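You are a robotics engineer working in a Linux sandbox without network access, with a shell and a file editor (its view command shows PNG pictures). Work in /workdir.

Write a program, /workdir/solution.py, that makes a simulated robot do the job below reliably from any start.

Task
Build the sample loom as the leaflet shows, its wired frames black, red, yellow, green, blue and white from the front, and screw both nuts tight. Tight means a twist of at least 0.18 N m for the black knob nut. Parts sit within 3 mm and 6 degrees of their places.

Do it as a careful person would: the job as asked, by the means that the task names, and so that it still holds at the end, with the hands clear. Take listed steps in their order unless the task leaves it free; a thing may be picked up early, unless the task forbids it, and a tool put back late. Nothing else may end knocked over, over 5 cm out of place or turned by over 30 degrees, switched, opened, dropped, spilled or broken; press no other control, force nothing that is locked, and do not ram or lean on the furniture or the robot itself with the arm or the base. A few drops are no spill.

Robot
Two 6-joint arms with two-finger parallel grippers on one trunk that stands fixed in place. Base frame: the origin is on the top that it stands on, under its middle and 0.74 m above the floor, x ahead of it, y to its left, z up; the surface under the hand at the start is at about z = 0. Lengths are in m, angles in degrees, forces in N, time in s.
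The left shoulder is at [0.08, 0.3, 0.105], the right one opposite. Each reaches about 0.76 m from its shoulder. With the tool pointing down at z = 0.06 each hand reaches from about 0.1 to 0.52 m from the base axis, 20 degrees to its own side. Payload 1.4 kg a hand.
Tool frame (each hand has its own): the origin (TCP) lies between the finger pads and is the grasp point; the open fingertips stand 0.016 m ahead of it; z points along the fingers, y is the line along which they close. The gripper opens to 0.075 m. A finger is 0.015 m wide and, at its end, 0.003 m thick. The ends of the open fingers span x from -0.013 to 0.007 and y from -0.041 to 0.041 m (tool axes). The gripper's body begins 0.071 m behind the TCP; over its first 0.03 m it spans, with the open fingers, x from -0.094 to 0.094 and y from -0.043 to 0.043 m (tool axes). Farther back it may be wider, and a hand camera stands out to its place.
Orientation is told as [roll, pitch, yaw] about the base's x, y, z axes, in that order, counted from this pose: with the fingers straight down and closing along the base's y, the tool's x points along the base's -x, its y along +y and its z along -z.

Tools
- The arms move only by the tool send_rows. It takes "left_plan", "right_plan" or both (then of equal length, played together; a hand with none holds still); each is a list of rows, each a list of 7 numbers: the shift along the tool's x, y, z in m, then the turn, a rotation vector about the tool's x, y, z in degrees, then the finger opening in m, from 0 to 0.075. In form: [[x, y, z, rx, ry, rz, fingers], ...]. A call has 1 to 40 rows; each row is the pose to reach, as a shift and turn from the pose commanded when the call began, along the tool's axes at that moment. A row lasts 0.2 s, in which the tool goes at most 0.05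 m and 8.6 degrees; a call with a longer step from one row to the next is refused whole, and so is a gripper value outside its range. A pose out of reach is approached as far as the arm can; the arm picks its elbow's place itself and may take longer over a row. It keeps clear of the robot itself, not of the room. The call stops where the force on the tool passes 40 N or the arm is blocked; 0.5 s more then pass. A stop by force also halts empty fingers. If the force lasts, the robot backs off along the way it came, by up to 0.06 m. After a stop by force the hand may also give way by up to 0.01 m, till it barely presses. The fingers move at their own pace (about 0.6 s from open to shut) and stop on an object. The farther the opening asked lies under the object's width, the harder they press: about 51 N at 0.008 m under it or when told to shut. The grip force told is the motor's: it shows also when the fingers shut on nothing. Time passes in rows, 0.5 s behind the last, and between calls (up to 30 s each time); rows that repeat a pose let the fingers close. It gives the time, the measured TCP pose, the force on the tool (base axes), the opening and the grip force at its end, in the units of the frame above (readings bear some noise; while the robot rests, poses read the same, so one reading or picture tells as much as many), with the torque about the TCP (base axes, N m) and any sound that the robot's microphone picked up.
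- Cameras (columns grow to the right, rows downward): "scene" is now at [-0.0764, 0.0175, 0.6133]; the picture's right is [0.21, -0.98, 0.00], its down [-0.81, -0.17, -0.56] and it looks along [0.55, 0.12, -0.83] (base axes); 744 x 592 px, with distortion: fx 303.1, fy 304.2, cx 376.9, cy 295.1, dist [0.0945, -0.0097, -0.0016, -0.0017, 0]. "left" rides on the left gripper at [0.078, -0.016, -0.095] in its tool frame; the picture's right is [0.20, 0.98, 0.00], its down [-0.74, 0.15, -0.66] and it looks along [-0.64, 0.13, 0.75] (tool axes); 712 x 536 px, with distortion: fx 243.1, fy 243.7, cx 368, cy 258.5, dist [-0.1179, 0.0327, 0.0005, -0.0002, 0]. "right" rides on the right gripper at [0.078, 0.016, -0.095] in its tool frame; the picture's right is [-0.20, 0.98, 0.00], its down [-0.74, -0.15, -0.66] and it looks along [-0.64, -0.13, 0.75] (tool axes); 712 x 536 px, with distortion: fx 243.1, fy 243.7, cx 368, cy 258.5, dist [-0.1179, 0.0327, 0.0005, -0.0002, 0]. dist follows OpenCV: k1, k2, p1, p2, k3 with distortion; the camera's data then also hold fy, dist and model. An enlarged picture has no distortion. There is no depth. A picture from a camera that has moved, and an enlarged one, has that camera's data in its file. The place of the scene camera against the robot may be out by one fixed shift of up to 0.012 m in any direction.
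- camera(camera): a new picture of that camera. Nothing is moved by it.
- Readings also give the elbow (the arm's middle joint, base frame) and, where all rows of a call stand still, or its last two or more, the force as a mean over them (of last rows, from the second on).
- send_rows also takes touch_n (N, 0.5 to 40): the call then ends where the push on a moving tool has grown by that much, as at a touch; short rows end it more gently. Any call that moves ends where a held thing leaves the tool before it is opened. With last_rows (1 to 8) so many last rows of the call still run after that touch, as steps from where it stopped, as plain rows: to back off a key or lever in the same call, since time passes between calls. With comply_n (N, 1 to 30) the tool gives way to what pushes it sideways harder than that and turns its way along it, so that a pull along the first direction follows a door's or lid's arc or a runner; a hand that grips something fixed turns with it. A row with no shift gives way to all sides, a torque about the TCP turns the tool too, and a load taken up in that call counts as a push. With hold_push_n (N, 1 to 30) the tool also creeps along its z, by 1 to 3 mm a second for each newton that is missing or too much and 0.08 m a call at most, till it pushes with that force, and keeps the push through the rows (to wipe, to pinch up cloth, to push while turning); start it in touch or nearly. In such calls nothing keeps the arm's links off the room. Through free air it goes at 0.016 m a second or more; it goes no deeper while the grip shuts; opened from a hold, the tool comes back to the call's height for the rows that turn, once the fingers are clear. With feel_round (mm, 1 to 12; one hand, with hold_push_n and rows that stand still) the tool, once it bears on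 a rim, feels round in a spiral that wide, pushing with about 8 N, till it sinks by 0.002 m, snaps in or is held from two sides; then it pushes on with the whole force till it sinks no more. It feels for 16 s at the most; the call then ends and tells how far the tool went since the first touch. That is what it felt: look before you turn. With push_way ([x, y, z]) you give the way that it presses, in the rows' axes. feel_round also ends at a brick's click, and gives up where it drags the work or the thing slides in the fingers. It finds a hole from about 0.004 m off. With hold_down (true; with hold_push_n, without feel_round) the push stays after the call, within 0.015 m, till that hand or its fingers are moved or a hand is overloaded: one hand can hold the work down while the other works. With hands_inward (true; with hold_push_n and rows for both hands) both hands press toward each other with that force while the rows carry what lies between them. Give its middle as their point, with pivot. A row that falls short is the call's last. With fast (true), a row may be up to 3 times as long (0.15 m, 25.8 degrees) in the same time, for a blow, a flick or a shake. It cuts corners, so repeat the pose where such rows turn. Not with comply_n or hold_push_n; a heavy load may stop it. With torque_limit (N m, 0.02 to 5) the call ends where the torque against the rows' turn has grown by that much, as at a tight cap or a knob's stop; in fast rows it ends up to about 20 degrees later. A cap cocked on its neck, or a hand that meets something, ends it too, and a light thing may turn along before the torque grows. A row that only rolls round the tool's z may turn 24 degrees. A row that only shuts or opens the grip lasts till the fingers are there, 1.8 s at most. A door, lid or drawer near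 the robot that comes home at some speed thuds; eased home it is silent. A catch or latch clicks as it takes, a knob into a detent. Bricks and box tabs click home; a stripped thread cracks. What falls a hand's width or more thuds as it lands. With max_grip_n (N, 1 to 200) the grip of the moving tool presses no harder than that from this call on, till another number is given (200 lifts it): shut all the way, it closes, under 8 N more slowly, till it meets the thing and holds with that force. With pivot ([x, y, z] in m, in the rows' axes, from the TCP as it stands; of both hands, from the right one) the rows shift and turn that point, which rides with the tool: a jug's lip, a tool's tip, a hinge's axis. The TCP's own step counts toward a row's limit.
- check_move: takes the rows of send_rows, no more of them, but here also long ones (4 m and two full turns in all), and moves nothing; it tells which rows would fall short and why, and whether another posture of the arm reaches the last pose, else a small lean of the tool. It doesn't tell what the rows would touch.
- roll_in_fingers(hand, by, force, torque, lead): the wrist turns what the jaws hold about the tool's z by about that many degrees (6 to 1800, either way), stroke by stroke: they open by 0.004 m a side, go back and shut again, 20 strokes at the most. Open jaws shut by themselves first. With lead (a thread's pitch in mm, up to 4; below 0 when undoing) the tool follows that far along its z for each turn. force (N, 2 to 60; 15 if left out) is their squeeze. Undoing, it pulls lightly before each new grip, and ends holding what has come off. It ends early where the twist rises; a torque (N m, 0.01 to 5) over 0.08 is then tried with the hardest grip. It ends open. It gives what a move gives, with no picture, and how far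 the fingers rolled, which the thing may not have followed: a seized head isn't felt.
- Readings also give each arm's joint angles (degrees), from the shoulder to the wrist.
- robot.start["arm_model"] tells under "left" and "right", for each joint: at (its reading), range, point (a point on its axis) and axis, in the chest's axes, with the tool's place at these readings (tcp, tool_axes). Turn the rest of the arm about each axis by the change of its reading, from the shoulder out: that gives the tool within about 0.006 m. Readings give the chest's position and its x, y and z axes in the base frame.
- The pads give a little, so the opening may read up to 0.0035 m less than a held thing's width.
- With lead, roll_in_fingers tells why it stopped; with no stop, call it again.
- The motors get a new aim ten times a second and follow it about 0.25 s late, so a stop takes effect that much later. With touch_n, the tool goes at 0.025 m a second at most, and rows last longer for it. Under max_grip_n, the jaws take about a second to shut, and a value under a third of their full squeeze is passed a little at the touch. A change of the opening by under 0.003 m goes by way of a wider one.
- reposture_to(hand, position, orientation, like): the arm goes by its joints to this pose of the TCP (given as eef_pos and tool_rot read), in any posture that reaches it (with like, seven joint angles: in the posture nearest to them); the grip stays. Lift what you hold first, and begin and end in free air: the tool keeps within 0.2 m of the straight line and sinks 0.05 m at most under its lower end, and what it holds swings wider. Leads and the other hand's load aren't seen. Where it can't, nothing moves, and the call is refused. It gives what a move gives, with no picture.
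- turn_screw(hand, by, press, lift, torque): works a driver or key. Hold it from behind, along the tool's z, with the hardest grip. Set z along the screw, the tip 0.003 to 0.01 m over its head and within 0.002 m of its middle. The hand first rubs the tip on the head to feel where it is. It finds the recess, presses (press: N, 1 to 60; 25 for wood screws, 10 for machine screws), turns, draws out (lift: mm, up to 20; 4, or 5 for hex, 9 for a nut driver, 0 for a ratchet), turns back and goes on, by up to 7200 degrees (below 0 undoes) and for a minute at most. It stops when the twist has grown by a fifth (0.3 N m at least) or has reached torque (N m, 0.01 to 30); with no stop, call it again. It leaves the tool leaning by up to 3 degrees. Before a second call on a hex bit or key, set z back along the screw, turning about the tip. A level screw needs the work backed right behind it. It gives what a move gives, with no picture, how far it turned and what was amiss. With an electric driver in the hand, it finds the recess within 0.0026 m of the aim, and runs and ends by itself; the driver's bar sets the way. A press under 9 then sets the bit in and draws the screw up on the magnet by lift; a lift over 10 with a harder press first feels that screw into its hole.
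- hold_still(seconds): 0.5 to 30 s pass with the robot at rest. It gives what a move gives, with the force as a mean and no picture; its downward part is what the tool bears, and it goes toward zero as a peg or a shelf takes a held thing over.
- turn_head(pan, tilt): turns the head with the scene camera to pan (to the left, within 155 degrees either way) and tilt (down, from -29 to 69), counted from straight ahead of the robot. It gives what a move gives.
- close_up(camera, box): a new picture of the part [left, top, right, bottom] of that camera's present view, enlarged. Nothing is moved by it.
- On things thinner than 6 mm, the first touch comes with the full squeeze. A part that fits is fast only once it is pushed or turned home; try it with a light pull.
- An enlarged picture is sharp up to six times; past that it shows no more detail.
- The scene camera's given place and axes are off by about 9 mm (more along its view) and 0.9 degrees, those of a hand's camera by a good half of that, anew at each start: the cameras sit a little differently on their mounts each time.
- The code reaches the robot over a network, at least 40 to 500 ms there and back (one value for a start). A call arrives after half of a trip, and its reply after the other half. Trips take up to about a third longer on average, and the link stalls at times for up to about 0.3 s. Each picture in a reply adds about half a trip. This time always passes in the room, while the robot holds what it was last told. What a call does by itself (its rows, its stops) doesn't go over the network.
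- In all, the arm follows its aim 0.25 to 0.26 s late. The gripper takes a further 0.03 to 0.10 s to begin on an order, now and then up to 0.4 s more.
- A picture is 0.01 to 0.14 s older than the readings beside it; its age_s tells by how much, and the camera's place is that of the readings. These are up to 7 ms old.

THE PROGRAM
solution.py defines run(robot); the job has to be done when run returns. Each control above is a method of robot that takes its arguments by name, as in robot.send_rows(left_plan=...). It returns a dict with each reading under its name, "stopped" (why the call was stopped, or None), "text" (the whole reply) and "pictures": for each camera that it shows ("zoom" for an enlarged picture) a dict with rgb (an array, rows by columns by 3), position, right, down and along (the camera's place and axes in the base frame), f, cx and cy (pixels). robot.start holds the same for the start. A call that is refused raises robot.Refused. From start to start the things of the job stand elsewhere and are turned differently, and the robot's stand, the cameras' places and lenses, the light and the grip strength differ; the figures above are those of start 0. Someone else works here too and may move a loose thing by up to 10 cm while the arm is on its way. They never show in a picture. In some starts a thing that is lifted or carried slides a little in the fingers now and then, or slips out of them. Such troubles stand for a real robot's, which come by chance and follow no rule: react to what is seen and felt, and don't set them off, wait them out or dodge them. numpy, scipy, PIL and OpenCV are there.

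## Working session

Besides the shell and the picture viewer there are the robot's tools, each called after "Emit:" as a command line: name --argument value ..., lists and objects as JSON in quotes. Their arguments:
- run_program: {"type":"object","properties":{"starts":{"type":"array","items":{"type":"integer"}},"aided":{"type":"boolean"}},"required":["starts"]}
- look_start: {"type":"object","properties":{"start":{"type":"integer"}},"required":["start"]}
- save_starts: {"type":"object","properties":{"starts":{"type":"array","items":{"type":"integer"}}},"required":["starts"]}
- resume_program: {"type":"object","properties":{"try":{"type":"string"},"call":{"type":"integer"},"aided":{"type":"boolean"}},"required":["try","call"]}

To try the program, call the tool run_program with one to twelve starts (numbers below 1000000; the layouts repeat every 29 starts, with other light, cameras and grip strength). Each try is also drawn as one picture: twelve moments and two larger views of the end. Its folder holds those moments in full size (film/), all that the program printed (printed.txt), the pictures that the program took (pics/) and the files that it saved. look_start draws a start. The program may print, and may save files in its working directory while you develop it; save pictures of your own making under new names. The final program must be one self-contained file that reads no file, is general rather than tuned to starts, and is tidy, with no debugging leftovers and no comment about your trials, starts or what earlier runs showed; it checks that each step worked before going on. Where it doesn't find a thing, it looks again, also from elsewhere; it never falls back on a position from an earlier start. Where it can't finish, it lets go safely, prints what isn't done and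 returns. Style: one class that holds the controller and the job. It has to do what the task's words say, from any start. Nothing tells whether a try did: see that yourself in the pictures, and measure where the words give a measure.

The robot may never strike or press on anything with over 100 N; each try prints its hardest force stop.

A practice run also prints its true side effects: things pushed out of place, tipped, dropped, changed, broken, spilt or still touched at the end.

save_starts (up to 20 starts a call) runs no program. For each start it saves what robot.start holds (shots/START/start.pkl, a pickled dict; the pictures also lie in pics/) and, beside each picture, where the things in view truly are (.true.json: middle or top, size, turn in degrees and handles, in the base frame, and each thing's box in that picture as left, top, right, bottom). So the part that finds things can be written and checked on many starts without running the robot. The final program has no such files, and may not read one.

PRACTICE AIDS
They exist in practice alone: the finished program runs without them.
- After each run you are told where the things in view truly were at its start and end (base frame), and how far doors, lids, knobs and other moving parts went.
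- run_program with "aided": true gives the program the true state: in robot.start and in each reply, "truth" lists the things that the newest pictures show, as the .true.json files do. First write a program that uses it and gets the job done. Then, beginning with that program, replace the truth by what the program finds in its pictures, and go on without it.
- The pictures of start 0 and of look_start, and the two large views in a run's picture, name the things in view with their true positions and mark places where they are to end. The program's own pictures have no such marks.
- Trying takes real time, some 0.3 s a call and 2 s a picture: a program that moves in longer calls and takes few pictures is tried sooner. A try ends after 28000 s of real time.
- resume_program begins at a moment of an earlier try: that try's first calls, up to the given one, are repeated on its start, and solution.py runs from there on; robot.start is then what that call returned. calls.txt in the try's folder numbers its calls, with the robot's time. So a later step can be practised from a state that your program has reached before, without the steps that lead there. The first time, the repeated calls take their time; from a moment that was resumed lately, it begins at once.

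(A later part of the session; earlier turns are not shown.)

View /workdir/dev/a.png

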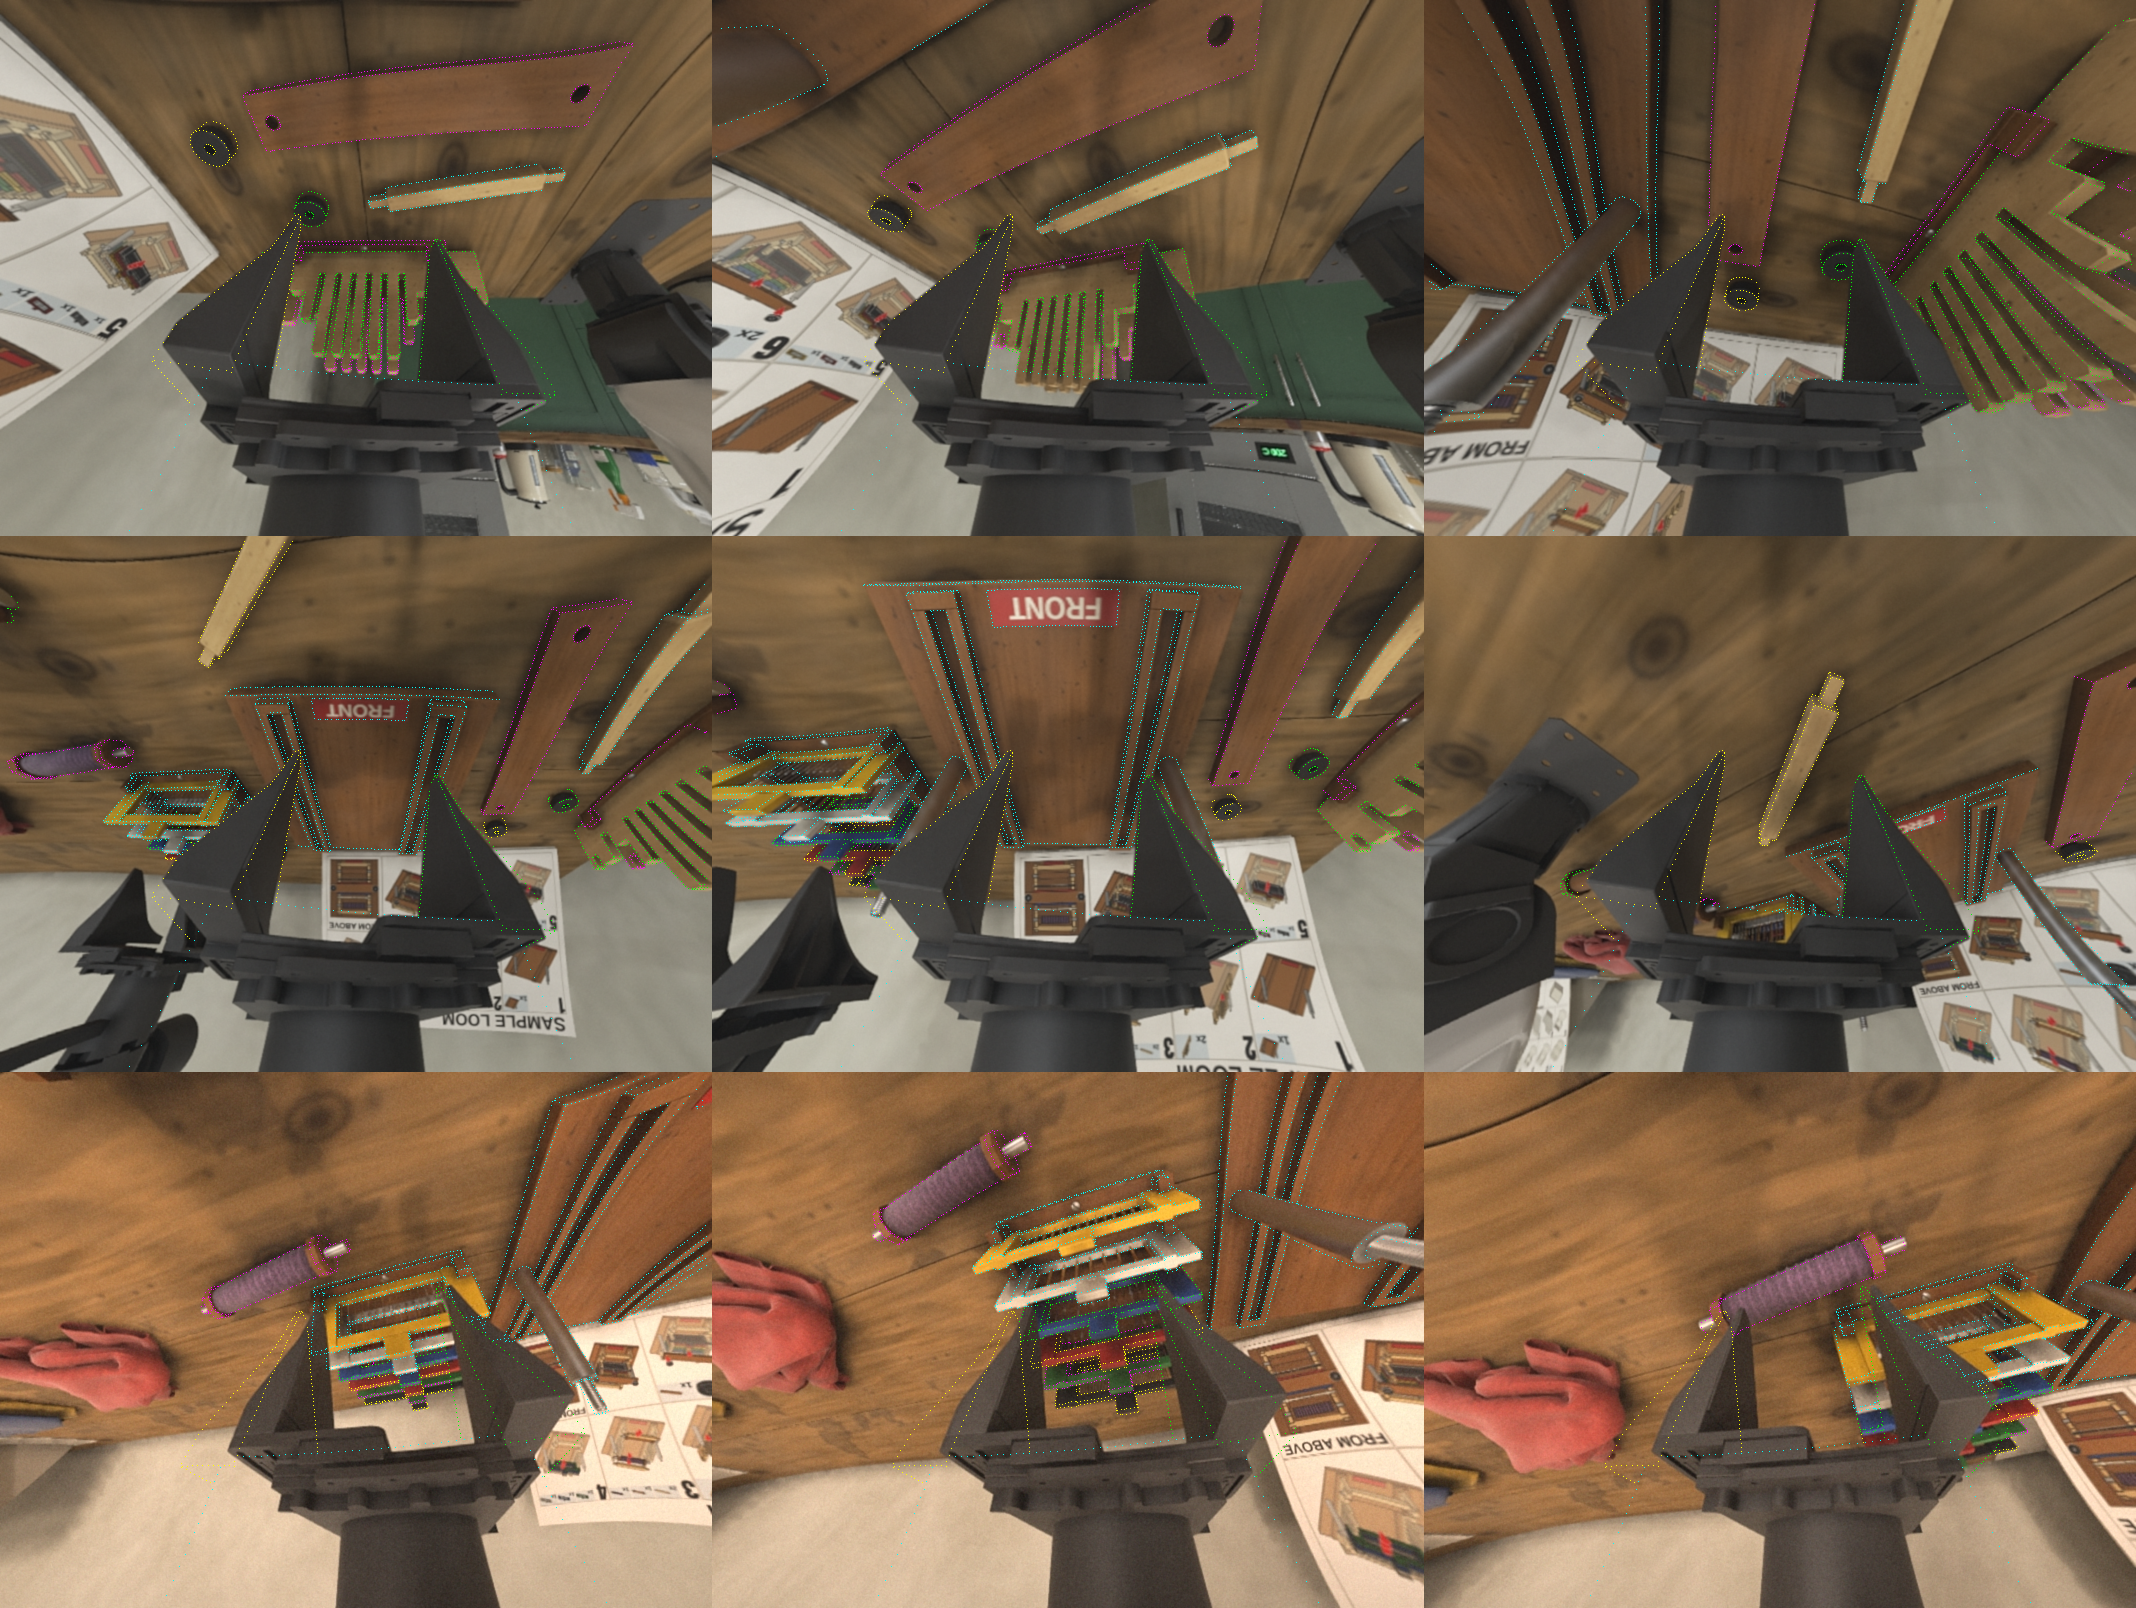

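```bash
cd /workdir && ls -la . dev src runs && cat src/a_geometry.py src/b_solids.py
```

```text
.:
total 36
drwxr-xr-x  8 agent agent 4096 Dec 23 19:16 .
drwxr-xr-x 22 root  root  4096 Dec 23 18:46 ..
drwxr-xr-x  3 agent agent 4096 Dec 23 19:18 dev
drwxr-xr-x  2 agent agent 4096 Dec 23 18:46 pics
drwxr-xr-x  7 agent agent 4096 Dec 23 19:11 runs
drwxr-xr-x 31 agent agent 4096 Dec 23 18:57 shots
-rw-r--r--  1 agent agent 1760 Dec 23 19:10 solution.py
drwxr-xr-x  2 agent agent 4096 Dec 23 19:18 src
drwxr-xr-x  3 agent agent 4096 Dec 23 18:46 start0

dev:
total 25556
drwxr-xr-x 3 agent agent    4096 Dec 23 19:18 .
drwxr-xr-x 8 agent agent    4096 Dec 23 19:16 ..
drwxr-xr-x 2 agent agent    4096 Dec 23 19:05 __pycache__
-rw-r--r-- 1 agent agent 4475180 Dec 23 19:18 a.png
-rw-r--r-- 1 agent agent  686092 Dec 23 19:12 a1.png
-rw-r--r-- 1 agent agent  676271 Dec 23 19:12 a2.png
-rw-r--r-- 1 agent agent 3097174 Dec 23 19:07 b.png
-rw-r--r-- 1 agent agent     135 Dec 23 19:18 build.py
-rw-r--r-- 1 agent agent    4905 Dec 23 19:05 dl.py
-rw-r--r-- 1 agent agent    1075 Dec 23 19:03 k0.py
-rw-r--r-- 1 agent agent   26081 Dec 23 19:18 lib.py
-rw-r--r-- 1 agent agent 3416131 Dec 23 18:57 m0.png
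-rw-r--r-- 1 agent agent    2411 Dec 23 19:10 m1.py
-rw-r--r-- 1 agent agent 3518298 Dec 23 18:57 m12.png
-rw-r--r-- 1 agent agent 3584233 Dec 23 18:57 m18.png
-rw-r--r-- 1 agent agent    1146 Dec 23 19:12 m2.py
-rw-r--r-- 1 agent agent 2996674 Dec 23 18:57 m24.png
-rw-r--r-- 1 agent agent     486 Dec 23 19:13 m3.py
-rw-r--r-- 1 agent agent    1282 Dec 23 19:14 m4.py
-rw-r--r-- 1 agent agent 3592487 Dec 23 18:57 m6.png
-rw-r--r-- 1 agent agent     325 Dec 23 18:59 mont.py
-rw-r--r-- 1 agent agent    4251 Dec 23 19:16 pm.py
-rw-r--r-- 1 agent agent     556 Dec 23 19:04 reach.py
-rw-r--r-- 1 agent agent     635 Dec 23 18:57 summ.py
-rw-r--r-- 1 agent agent    1073 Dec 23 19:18 t1.py
-rw-r--r-- 1 agent agent    2404 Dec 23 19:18 vt.py

runs:
total 28
drwxr-xr-x 7 agent agent 4096 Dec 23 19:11 .
drwxr-xr-x 8 agent agent 4096 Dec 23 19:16 ..
drwxr-xr-x 4 agent agent 4096 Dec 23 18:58 003_start3
drwxr-xr-x 3 agent agent 4096 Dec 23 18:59 004_start24
drwxr-xr-x 4 agent agent 4096 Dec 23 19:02 005_start0
drwxr-xr-x 4 agent agent 4096 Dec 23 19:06 006_start3
drwxr-xr-x 4 agent agent 4096 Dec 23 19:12 007_start3

src:
total 40
drwxr-xr-x 2 agent agent  4096 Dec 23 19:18 .
drwxr-xr-x 8 agent agent  4096 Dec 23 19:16 ..
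-rw-r--r-- 1 agent agent  5507 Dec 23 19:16 a_geometry.py
-rw-r--r-- 1 agent agent  6760 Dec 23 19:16 b_solids.py
-rw-r--r-- 1 agent agent 13814 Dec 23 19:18 d_vision.py
"""Builds the sample loom with two soft arms, by looking at every step.

The parts are known as solids. Their edges are fitted to the cameras' pictures, which tells where
they are and where each hand truly is; the hands then close the gap that is seen.
Lengths are in metres and angles in degrees, but the drawings of the parts are in millimetres.
"""
import itertools
from types import SimpleNamespace

import cv2
import numpy as np
from scipy.linalg import block_diag
from scipy.spatial.transform import Rotation

MM = 0.001
DEG = np.pi / 180


# ---------------------------------------------------------------- poses

def rot(axis, angle):
    """Rotation about 'x', 'y' or 'z'; angle may be an array."""
    angle = np.asarray(angle, float) * DEG
    k = 'xyz'.index(axis)
    i, j = (k + 1) % 3, (k + 2) % 3
    R = np.zeros(angle.shape + (3, 3))
    R[..., k, k] = 1
    R[..., i, i] = R[..., j, j] = np.cos(angle)
    R[..., j, i] = np.sin(angle)
    R[..., i, j] = -np.sin(angle)
    return R


def pose(place=(0, 0, 0), R=np.eye(3)):
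    place, R = np.asarray(place, float), np.asarray(R, float)
    T = np.zeros(np.broadcast_shapes(place.shape[:-1], R.shape[:-2]) + (4, 4))
    T[..., :3, :3], T[..., :3, 3], T[..., 3, 3] = R, place, 1
    return T


def inverse(T):
    R = np.swapaxes(T[..., :3, :3], -1, -2)
    return pose(-(R @ T[..., :3, 3:])[..., 0], R)


def carry(T, points):
    """Points of a body in the frame that the body's pose T is told in."""
    return points @ np.swapaxes(T[..., :3, :3], -1, -2) + T[..., None, :3, 3]


def nudge(step):
    """The pose for a shift and a rotation vector (radians)."""
    step = np.asarray(step, float)
    return pose(step[..., :3], Rotation.from_rotvec(step[..., 3:]).as_matrix())


def gap(A, B):
    """The shift and rotation vector (radians), in A's axes, that lead from A to B."""
    D = inverse(A) @ B
    return np.concatenate([D[..., :3, 3], Rotation.from_matrix(D[..., :3, :3]).as_rotvec()], -1)


def between(A, B, shares):
    return A @ nudge(np.outer(shares, gap(A, B)))


def raised(T, height):
    return pose((0, 0, height)) @ T


def heading(T):
    return np.arctan2(T[1, 0], T[0, 0]) / DEG


def unit(v):
    return v / np.maximum(np.linalg.norm(v, axis=-1, keepdims=True), 1e-12)


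def spread(shift, turn):
    """Covariance of a pose from its deviations in millimetres and degrees."""
    return np.diag(np.r_[np.ones(3) * shift * MM, np.ones(3) * turn * DEG] ** 2)


# ---------------------------------------------------------------- the arm

SIDE = {'left': 1, 'right': -1}
DOWN = np.diag([-1.0, 1.0, -1.0])
FOOT = {hand: np.array([0.06, 0.3 * side, 0]) for hand, side in SIDE.items()}
SHOULDER = np.array([0.02, 0, 0.105])
UPPER_ARM = np.array([0, 0, 0.264])
FOREARM = np.array([0.245, 0, 0.06])
WRIST = np.array([0, 0, -0.074])
TOOL = np.array([0.044, 0, 0.1663])
BEND = np.arctan2(FOREARM[2], FOREARM[0]) / DEG
JOINT_LOW = np.array([-148, -88, BEND + 12, -88, -88, -118])
JOINT_HIGH = np.array([148, 118, 175, 88, 88, 118])


def tool_pose(place, yaw=0.0, tilt=0.0):
    """The tool over a place; a positive tilt swings the fingers away from the hand's camera."""
    return pose(place, rot('z', yaw) @ rot('y', -np.asarray(tilt, float)) @ DOWN)


def arm_chain(hand, q):
    """Points on the six joint axes, those axes and the tool's pose at the joint angles q."""
    q = np.moveaxis(np.asarray(q, float), -1, 0)
    swing = rot('z', q[0])
    upper = swing @ rot('y', q[1])
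    fore = swing @ rot('y', q[1] + q[2] - 90)
    wrist = swing @ rot('y', q[1] + q[2] + q[3] - 180)
    hand_axes = wrist @ rot('x', q[4])
    R = hand_axes @ rot('z', q[5]) @ DOWN
    shoulder = FOOT[hand] + swing @ SHOULDER
    elbow = shoulder + upper @ UPPER_ARM
    knuckle = elbow + fore @ FOREARM
    centre = knuckle + wrist @ WRIST
    points = np.stack([FOOT[hand] + 0 * centre, shoulder, elbow, knuckle, centre, centre], -2)
    axes = np.stack([swing[..., 2], *[swing[..., 1]] * 3, wrist[..., 0], hand_axes[..., 2]], -2)
    return points, axes, pose(centre + R @ TOOL, R)


def forward(hand, q):
    return arm_chain(hand, q)[2]


def jacobian(hand, q):
    """The tool's shift and turn, in its own axes, for each radian of each joint."""
    points, axes, T = arm_chain(hand, q)
    return np.hstack([np.cross(axes, T[:3, 3] - points) @ T[:3, :3], axes @ T[:3, :3]]).T


def joint_angles(hand, T):
    """Joint angles, elbow up, for tool poses; the arm is stretched toward those out of reach."""
    centre = T[..., :3, 3] - T[..., :3, :3] @ TOOL - FOOT[hand]
    swing = np.arctan2(centre[..., 1], centre[..., 0]) / DEG
    R = rot('z', -swing) @ T[..., :3, :3] @ DOWN
    pitch = np.arctan2(R[..., 0, 2], R[..., 2, 2])
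    lean = -np.arcsin(np.clip(R[..., 1, 2], -1, 1))
    roll = np.arctan2(R[..., 1, 0], R[..., 1, 1])
    out = np.hypot(centre[..., 0], centre[..., 1]) - WRIST[2] * np.sin(pitch) - SHOULDER[0]
    up = centre[..., 2] - WRIST[2] * np.cos(pitch) - SHOULDER[2]
    a, b = np.linalg.norm(UPPER_ARM), np.linalg.norm(FOREARM)
    elbow = np.arccos(np.clip((out ** 2 + up ** 2 - a * a - b * b) / (2 * a * b), -1, 1))
    q2 = (np.arctan2(out, up) - np.arctan2(b * np.sin(elbow), a + b * np.cos(elbow))) / DEG
    q3 = elbow / DEG + BEND
    return np.stack([swing, q2, q3, pitch / DEG + 180 - q2 - q3, lean / DEG, roll / DEG], -1)


def leeway(q):
    """Degrees left to the nearest end of a joint's range; below zero the pose is out of reach."""
    return np.minimum(q - JOINT_LOW, JOINT_HIGH - q).min(-1)


# ---------------------------------------------------------------- solids

COLOURS = {
    'table': (140, 100, 55), 'cherry': (135, 80, 45), 'pine': (185, 145, 90), 'steel': (150, 140, 130),
    'post': (110, 80, 60), 'label': (165, 50, 50), 'hole': (40, 25, 15), 'knob': (45, 45, 45),
    'finger': (62, 60, 60), 'purple': (115, 80, 115), 'white': (200, 190, 175), 'blue': (55, 80, 150),
    'green': (45, 115, 55), 'yellow': (210, 160, 35), 'red': (175, 45, 45), 'black': (42, 42, 42),
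    'arm': (200, 195, 190)}
MATERIALS = list(COLOURS)
CONVEX, CONCAVE, ROUND = range(3)


def prism(outline, axis, low, high, material, bevel=0.0, radius=0.0):
    """A convex outline drawn out along an axis; with a radius it stands for a cylinder."""
    k = 'xyz'.index(axis)
    ends = [np.insert(np.asarray(outline, float), k, end, axis=1) * MM for end in (low, high)]
    return loft(*ends, material, bevel, radius)


def loft(first, second, material, bevel=0.0, radius=0.0):
    """The convex solid between two outlines: its planes, and its edges with the faces they join."""
    middle = (first.mean(0) + second.mean(0)) / 2
    ahead = np.roll(first, -1, 0)
    normals = [np.cross(ahead - first, second - first)]
    normals += [np.cross(end[1] - end[0], end[2] - end[0])[None] for end in (first, second)]
    anchors = np.vstack([first, first[:1], second[:1]])
    normals = unit(np.vstack(normals))
    normals *= np.sign(((anchors - middle) * normals).sum(1))[:, None]
    edges = []
    for i in range(len(first)):
        edges.append((first[i - 1], first[i], normals[:-2][i - 1], normals[-2], bevel * MM, CONVEX))
        edges.append((second[i - 1], second[i], normals[:-2][i - 1], normals[-1], bevel * MM, CONVEX))
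        if not radius:
            edges.append((first[i], second[i], normals[:-2][i - 1], normals[i], bevel * MM, CONVEX))
    if radius:
        a, b = first.mean(0), second.mean(0)
        edges += [(*ends, normals[0], normals[0], radius * MM, ROUND) for ends in ((a, b), (b, a))]
    return SimpleNamespace(normals=normals, offsets=(normals * anchors).sum(1), edges=edges,
                           corners=np.vstack([first, second]), material=MATERIALS.index(material))


def box(x, y, z, material, bevel=0.0):
    """Each extent is a pair of ends, or one number for a half width about zero."""
    x, y, z = [(-e, e) if np.isscalar(e) else e for e in (x, y, z)]
    return prism([(x[0], y[0]), (x[1], y[0]), (x[1], y[1]), (x[0], y[1])], 'z', *z, material, bevel)


def polygon(centre, radius, sides):
    turn = (np.arange(sides) + 0.5) * 2 * np.pi / sides
    return np.add(centre, np.c_[np.cos(turn), np.sin(turn)] * radius / np.cos(np.pi / sides))


def cylinder(centre, radius, axis, low, high, material, bevel=0.0, sides=16):
    return prism(polygon(centre, radius, sides), axis, low, high, material, bevel, radius)


def depth_outside(shape, points):
    """How far points lie outside a shape, or a little less; below zero they are inside."""
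    beyond = points.astype('f4') @ shape.normals.T - shape.offsets
    return np.maximum.reduceat(beyond, shape.starts, axis=-1).min(-1)


def make_shape(solids, spacing=2.0):
    """Joins solids into one shape, with sample points along the edges that remain on its outside."""
    counts = [len(s.offsets) for s in solids]
    corners = np.vstack([s.corners for s in solids])
    shape = SimpleNamespace(
        normals=np.vstack([s.normals for s in solids]).astype('f4'),
        offsets=np.concatenate([s.offsets for s in solids]).astype('f4'),
        starts=np.cumsum([0] + counts[:-1]), owner=np.repeat(np.arange(len(solids)), counts),
        materials=np.array([s.material for s in solids]), corners=corners,
        low=corners.min(0), high=corners.max(0))
    a, b, n1, n2, radius, kind = map(np.array, zip(*[e for s in solids for e in s.edges]))
    length = np.linalg.norm(b - a, axis=1)
    number = np.maximum(1, np.round(length / (spacing * MM))).astype(int)
    edge = np.repeat(np.arange(len(a)), number)
    share = np.concatenate([(np.arange(n) + 0.5) / n for n in number])
    points = a[edge] + (b - a)[edge] * share[:, None]
    n1, n2, radius, kind = n1[edge], n2[edge], radius[edge], kind[edge]
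    skew = (n1 * n2).sum(1, keepdims=True)
    off1, off2 = unit(n1 - skew * n2), unit(n2 - skew * n1)
    covered1, covered2, buried = [depth_outside(shape, points + 0.04 * MM * way) < 0
                                  for way in (n1 - off2, n2 - off1, unit(n1 + n2))]
    concave = (covered1 != covered2) & buried
    keep = (kind == ROUND) | concave | ~(covered1 | covered2 | buried)
    concave &= kind != ROUND
    n1, n2 = [np.where((concave & covered)[:, None], -n, n) for covered, n in ((covered1, n1), (covered2, n2))]
    radius, kind = np.where(concave, 0, radius), np.where(concave, CONCAVE, kind)
    inset = np.where(kind == CONVEX, radius, 0)[:, None] * (n1 + n2) / np.maximum(1 + skew, 0.2)
    shape.edges = SimpleNamespace(
        points=(points - inset)[keep], along=unit(b - a)[edge][keep], n1=n1[keep], n2=n2[keep],
        radius=radius[keep], kind=kind[keep], number=edge[keep], share=share[keep],
        length=(length / number)[edge][keep])
    return shape


def cast(origin, rays, bodies):
    """Where rays first meet the bodies (shape, pose) or the table: distance, material, normal, body."""
    distance = np.where(rays[:, 2] < 0, -origin[2] / np.minimum(rays[:, 2], -1e-6), 9.0)
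    material, met = np.zeros(len(rays), int), np.full(len(rays), -1)
    normal = np.tile([0.0, 0.0, 1.0], (len(rays), 1))
    for index, (shape, T) in enumerate(bodies):
        start, ways = (origin - T[:3, 3]) @ T[:3, :3], rays @ T[:3, :3] + 1e-12
        slabs = (np.stack([shape.low, shape.high]) - start)[:, None] / ways
        near, far = slabs.min(0).max(1), slabs.max(0).min(1)
        which = np.flatnonzero((near <= far) & (far > 0) & (near < distance))
        if not len(which):
            continue
        slope = ways[which].astype('f4') @ shape.normals.T + np.float32(1e-12)
        reach = (shape.offsets - shape.normals @ start.astype('f4')) / slope
        entries = np.where(slope < 0, reach, -9)
        enter = np.maximum.reduceat(entries, shape.starts, axis=1)
        leave = np.minimum.reduceat(np.where(slope < 0, 9, reach), shape.starts, axis=1)
        enter[(enter > leave) | (enter < 0)] = 99
        solid, first = enter.argmin(1), enter.min(1)
        hit = first < distance[which]
        which, solid = which[hit], solid[hit]
        plane = np.where(shape.owner == solid[:, None], entries[hit], -99).argmax(1)
        distance[which], material[which], met[which] = first[hit], shape.materials[solid], index
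        normal[which] = shape.normals[plane] @ T[:3, :3].T
    return distance, material, normal, met
```

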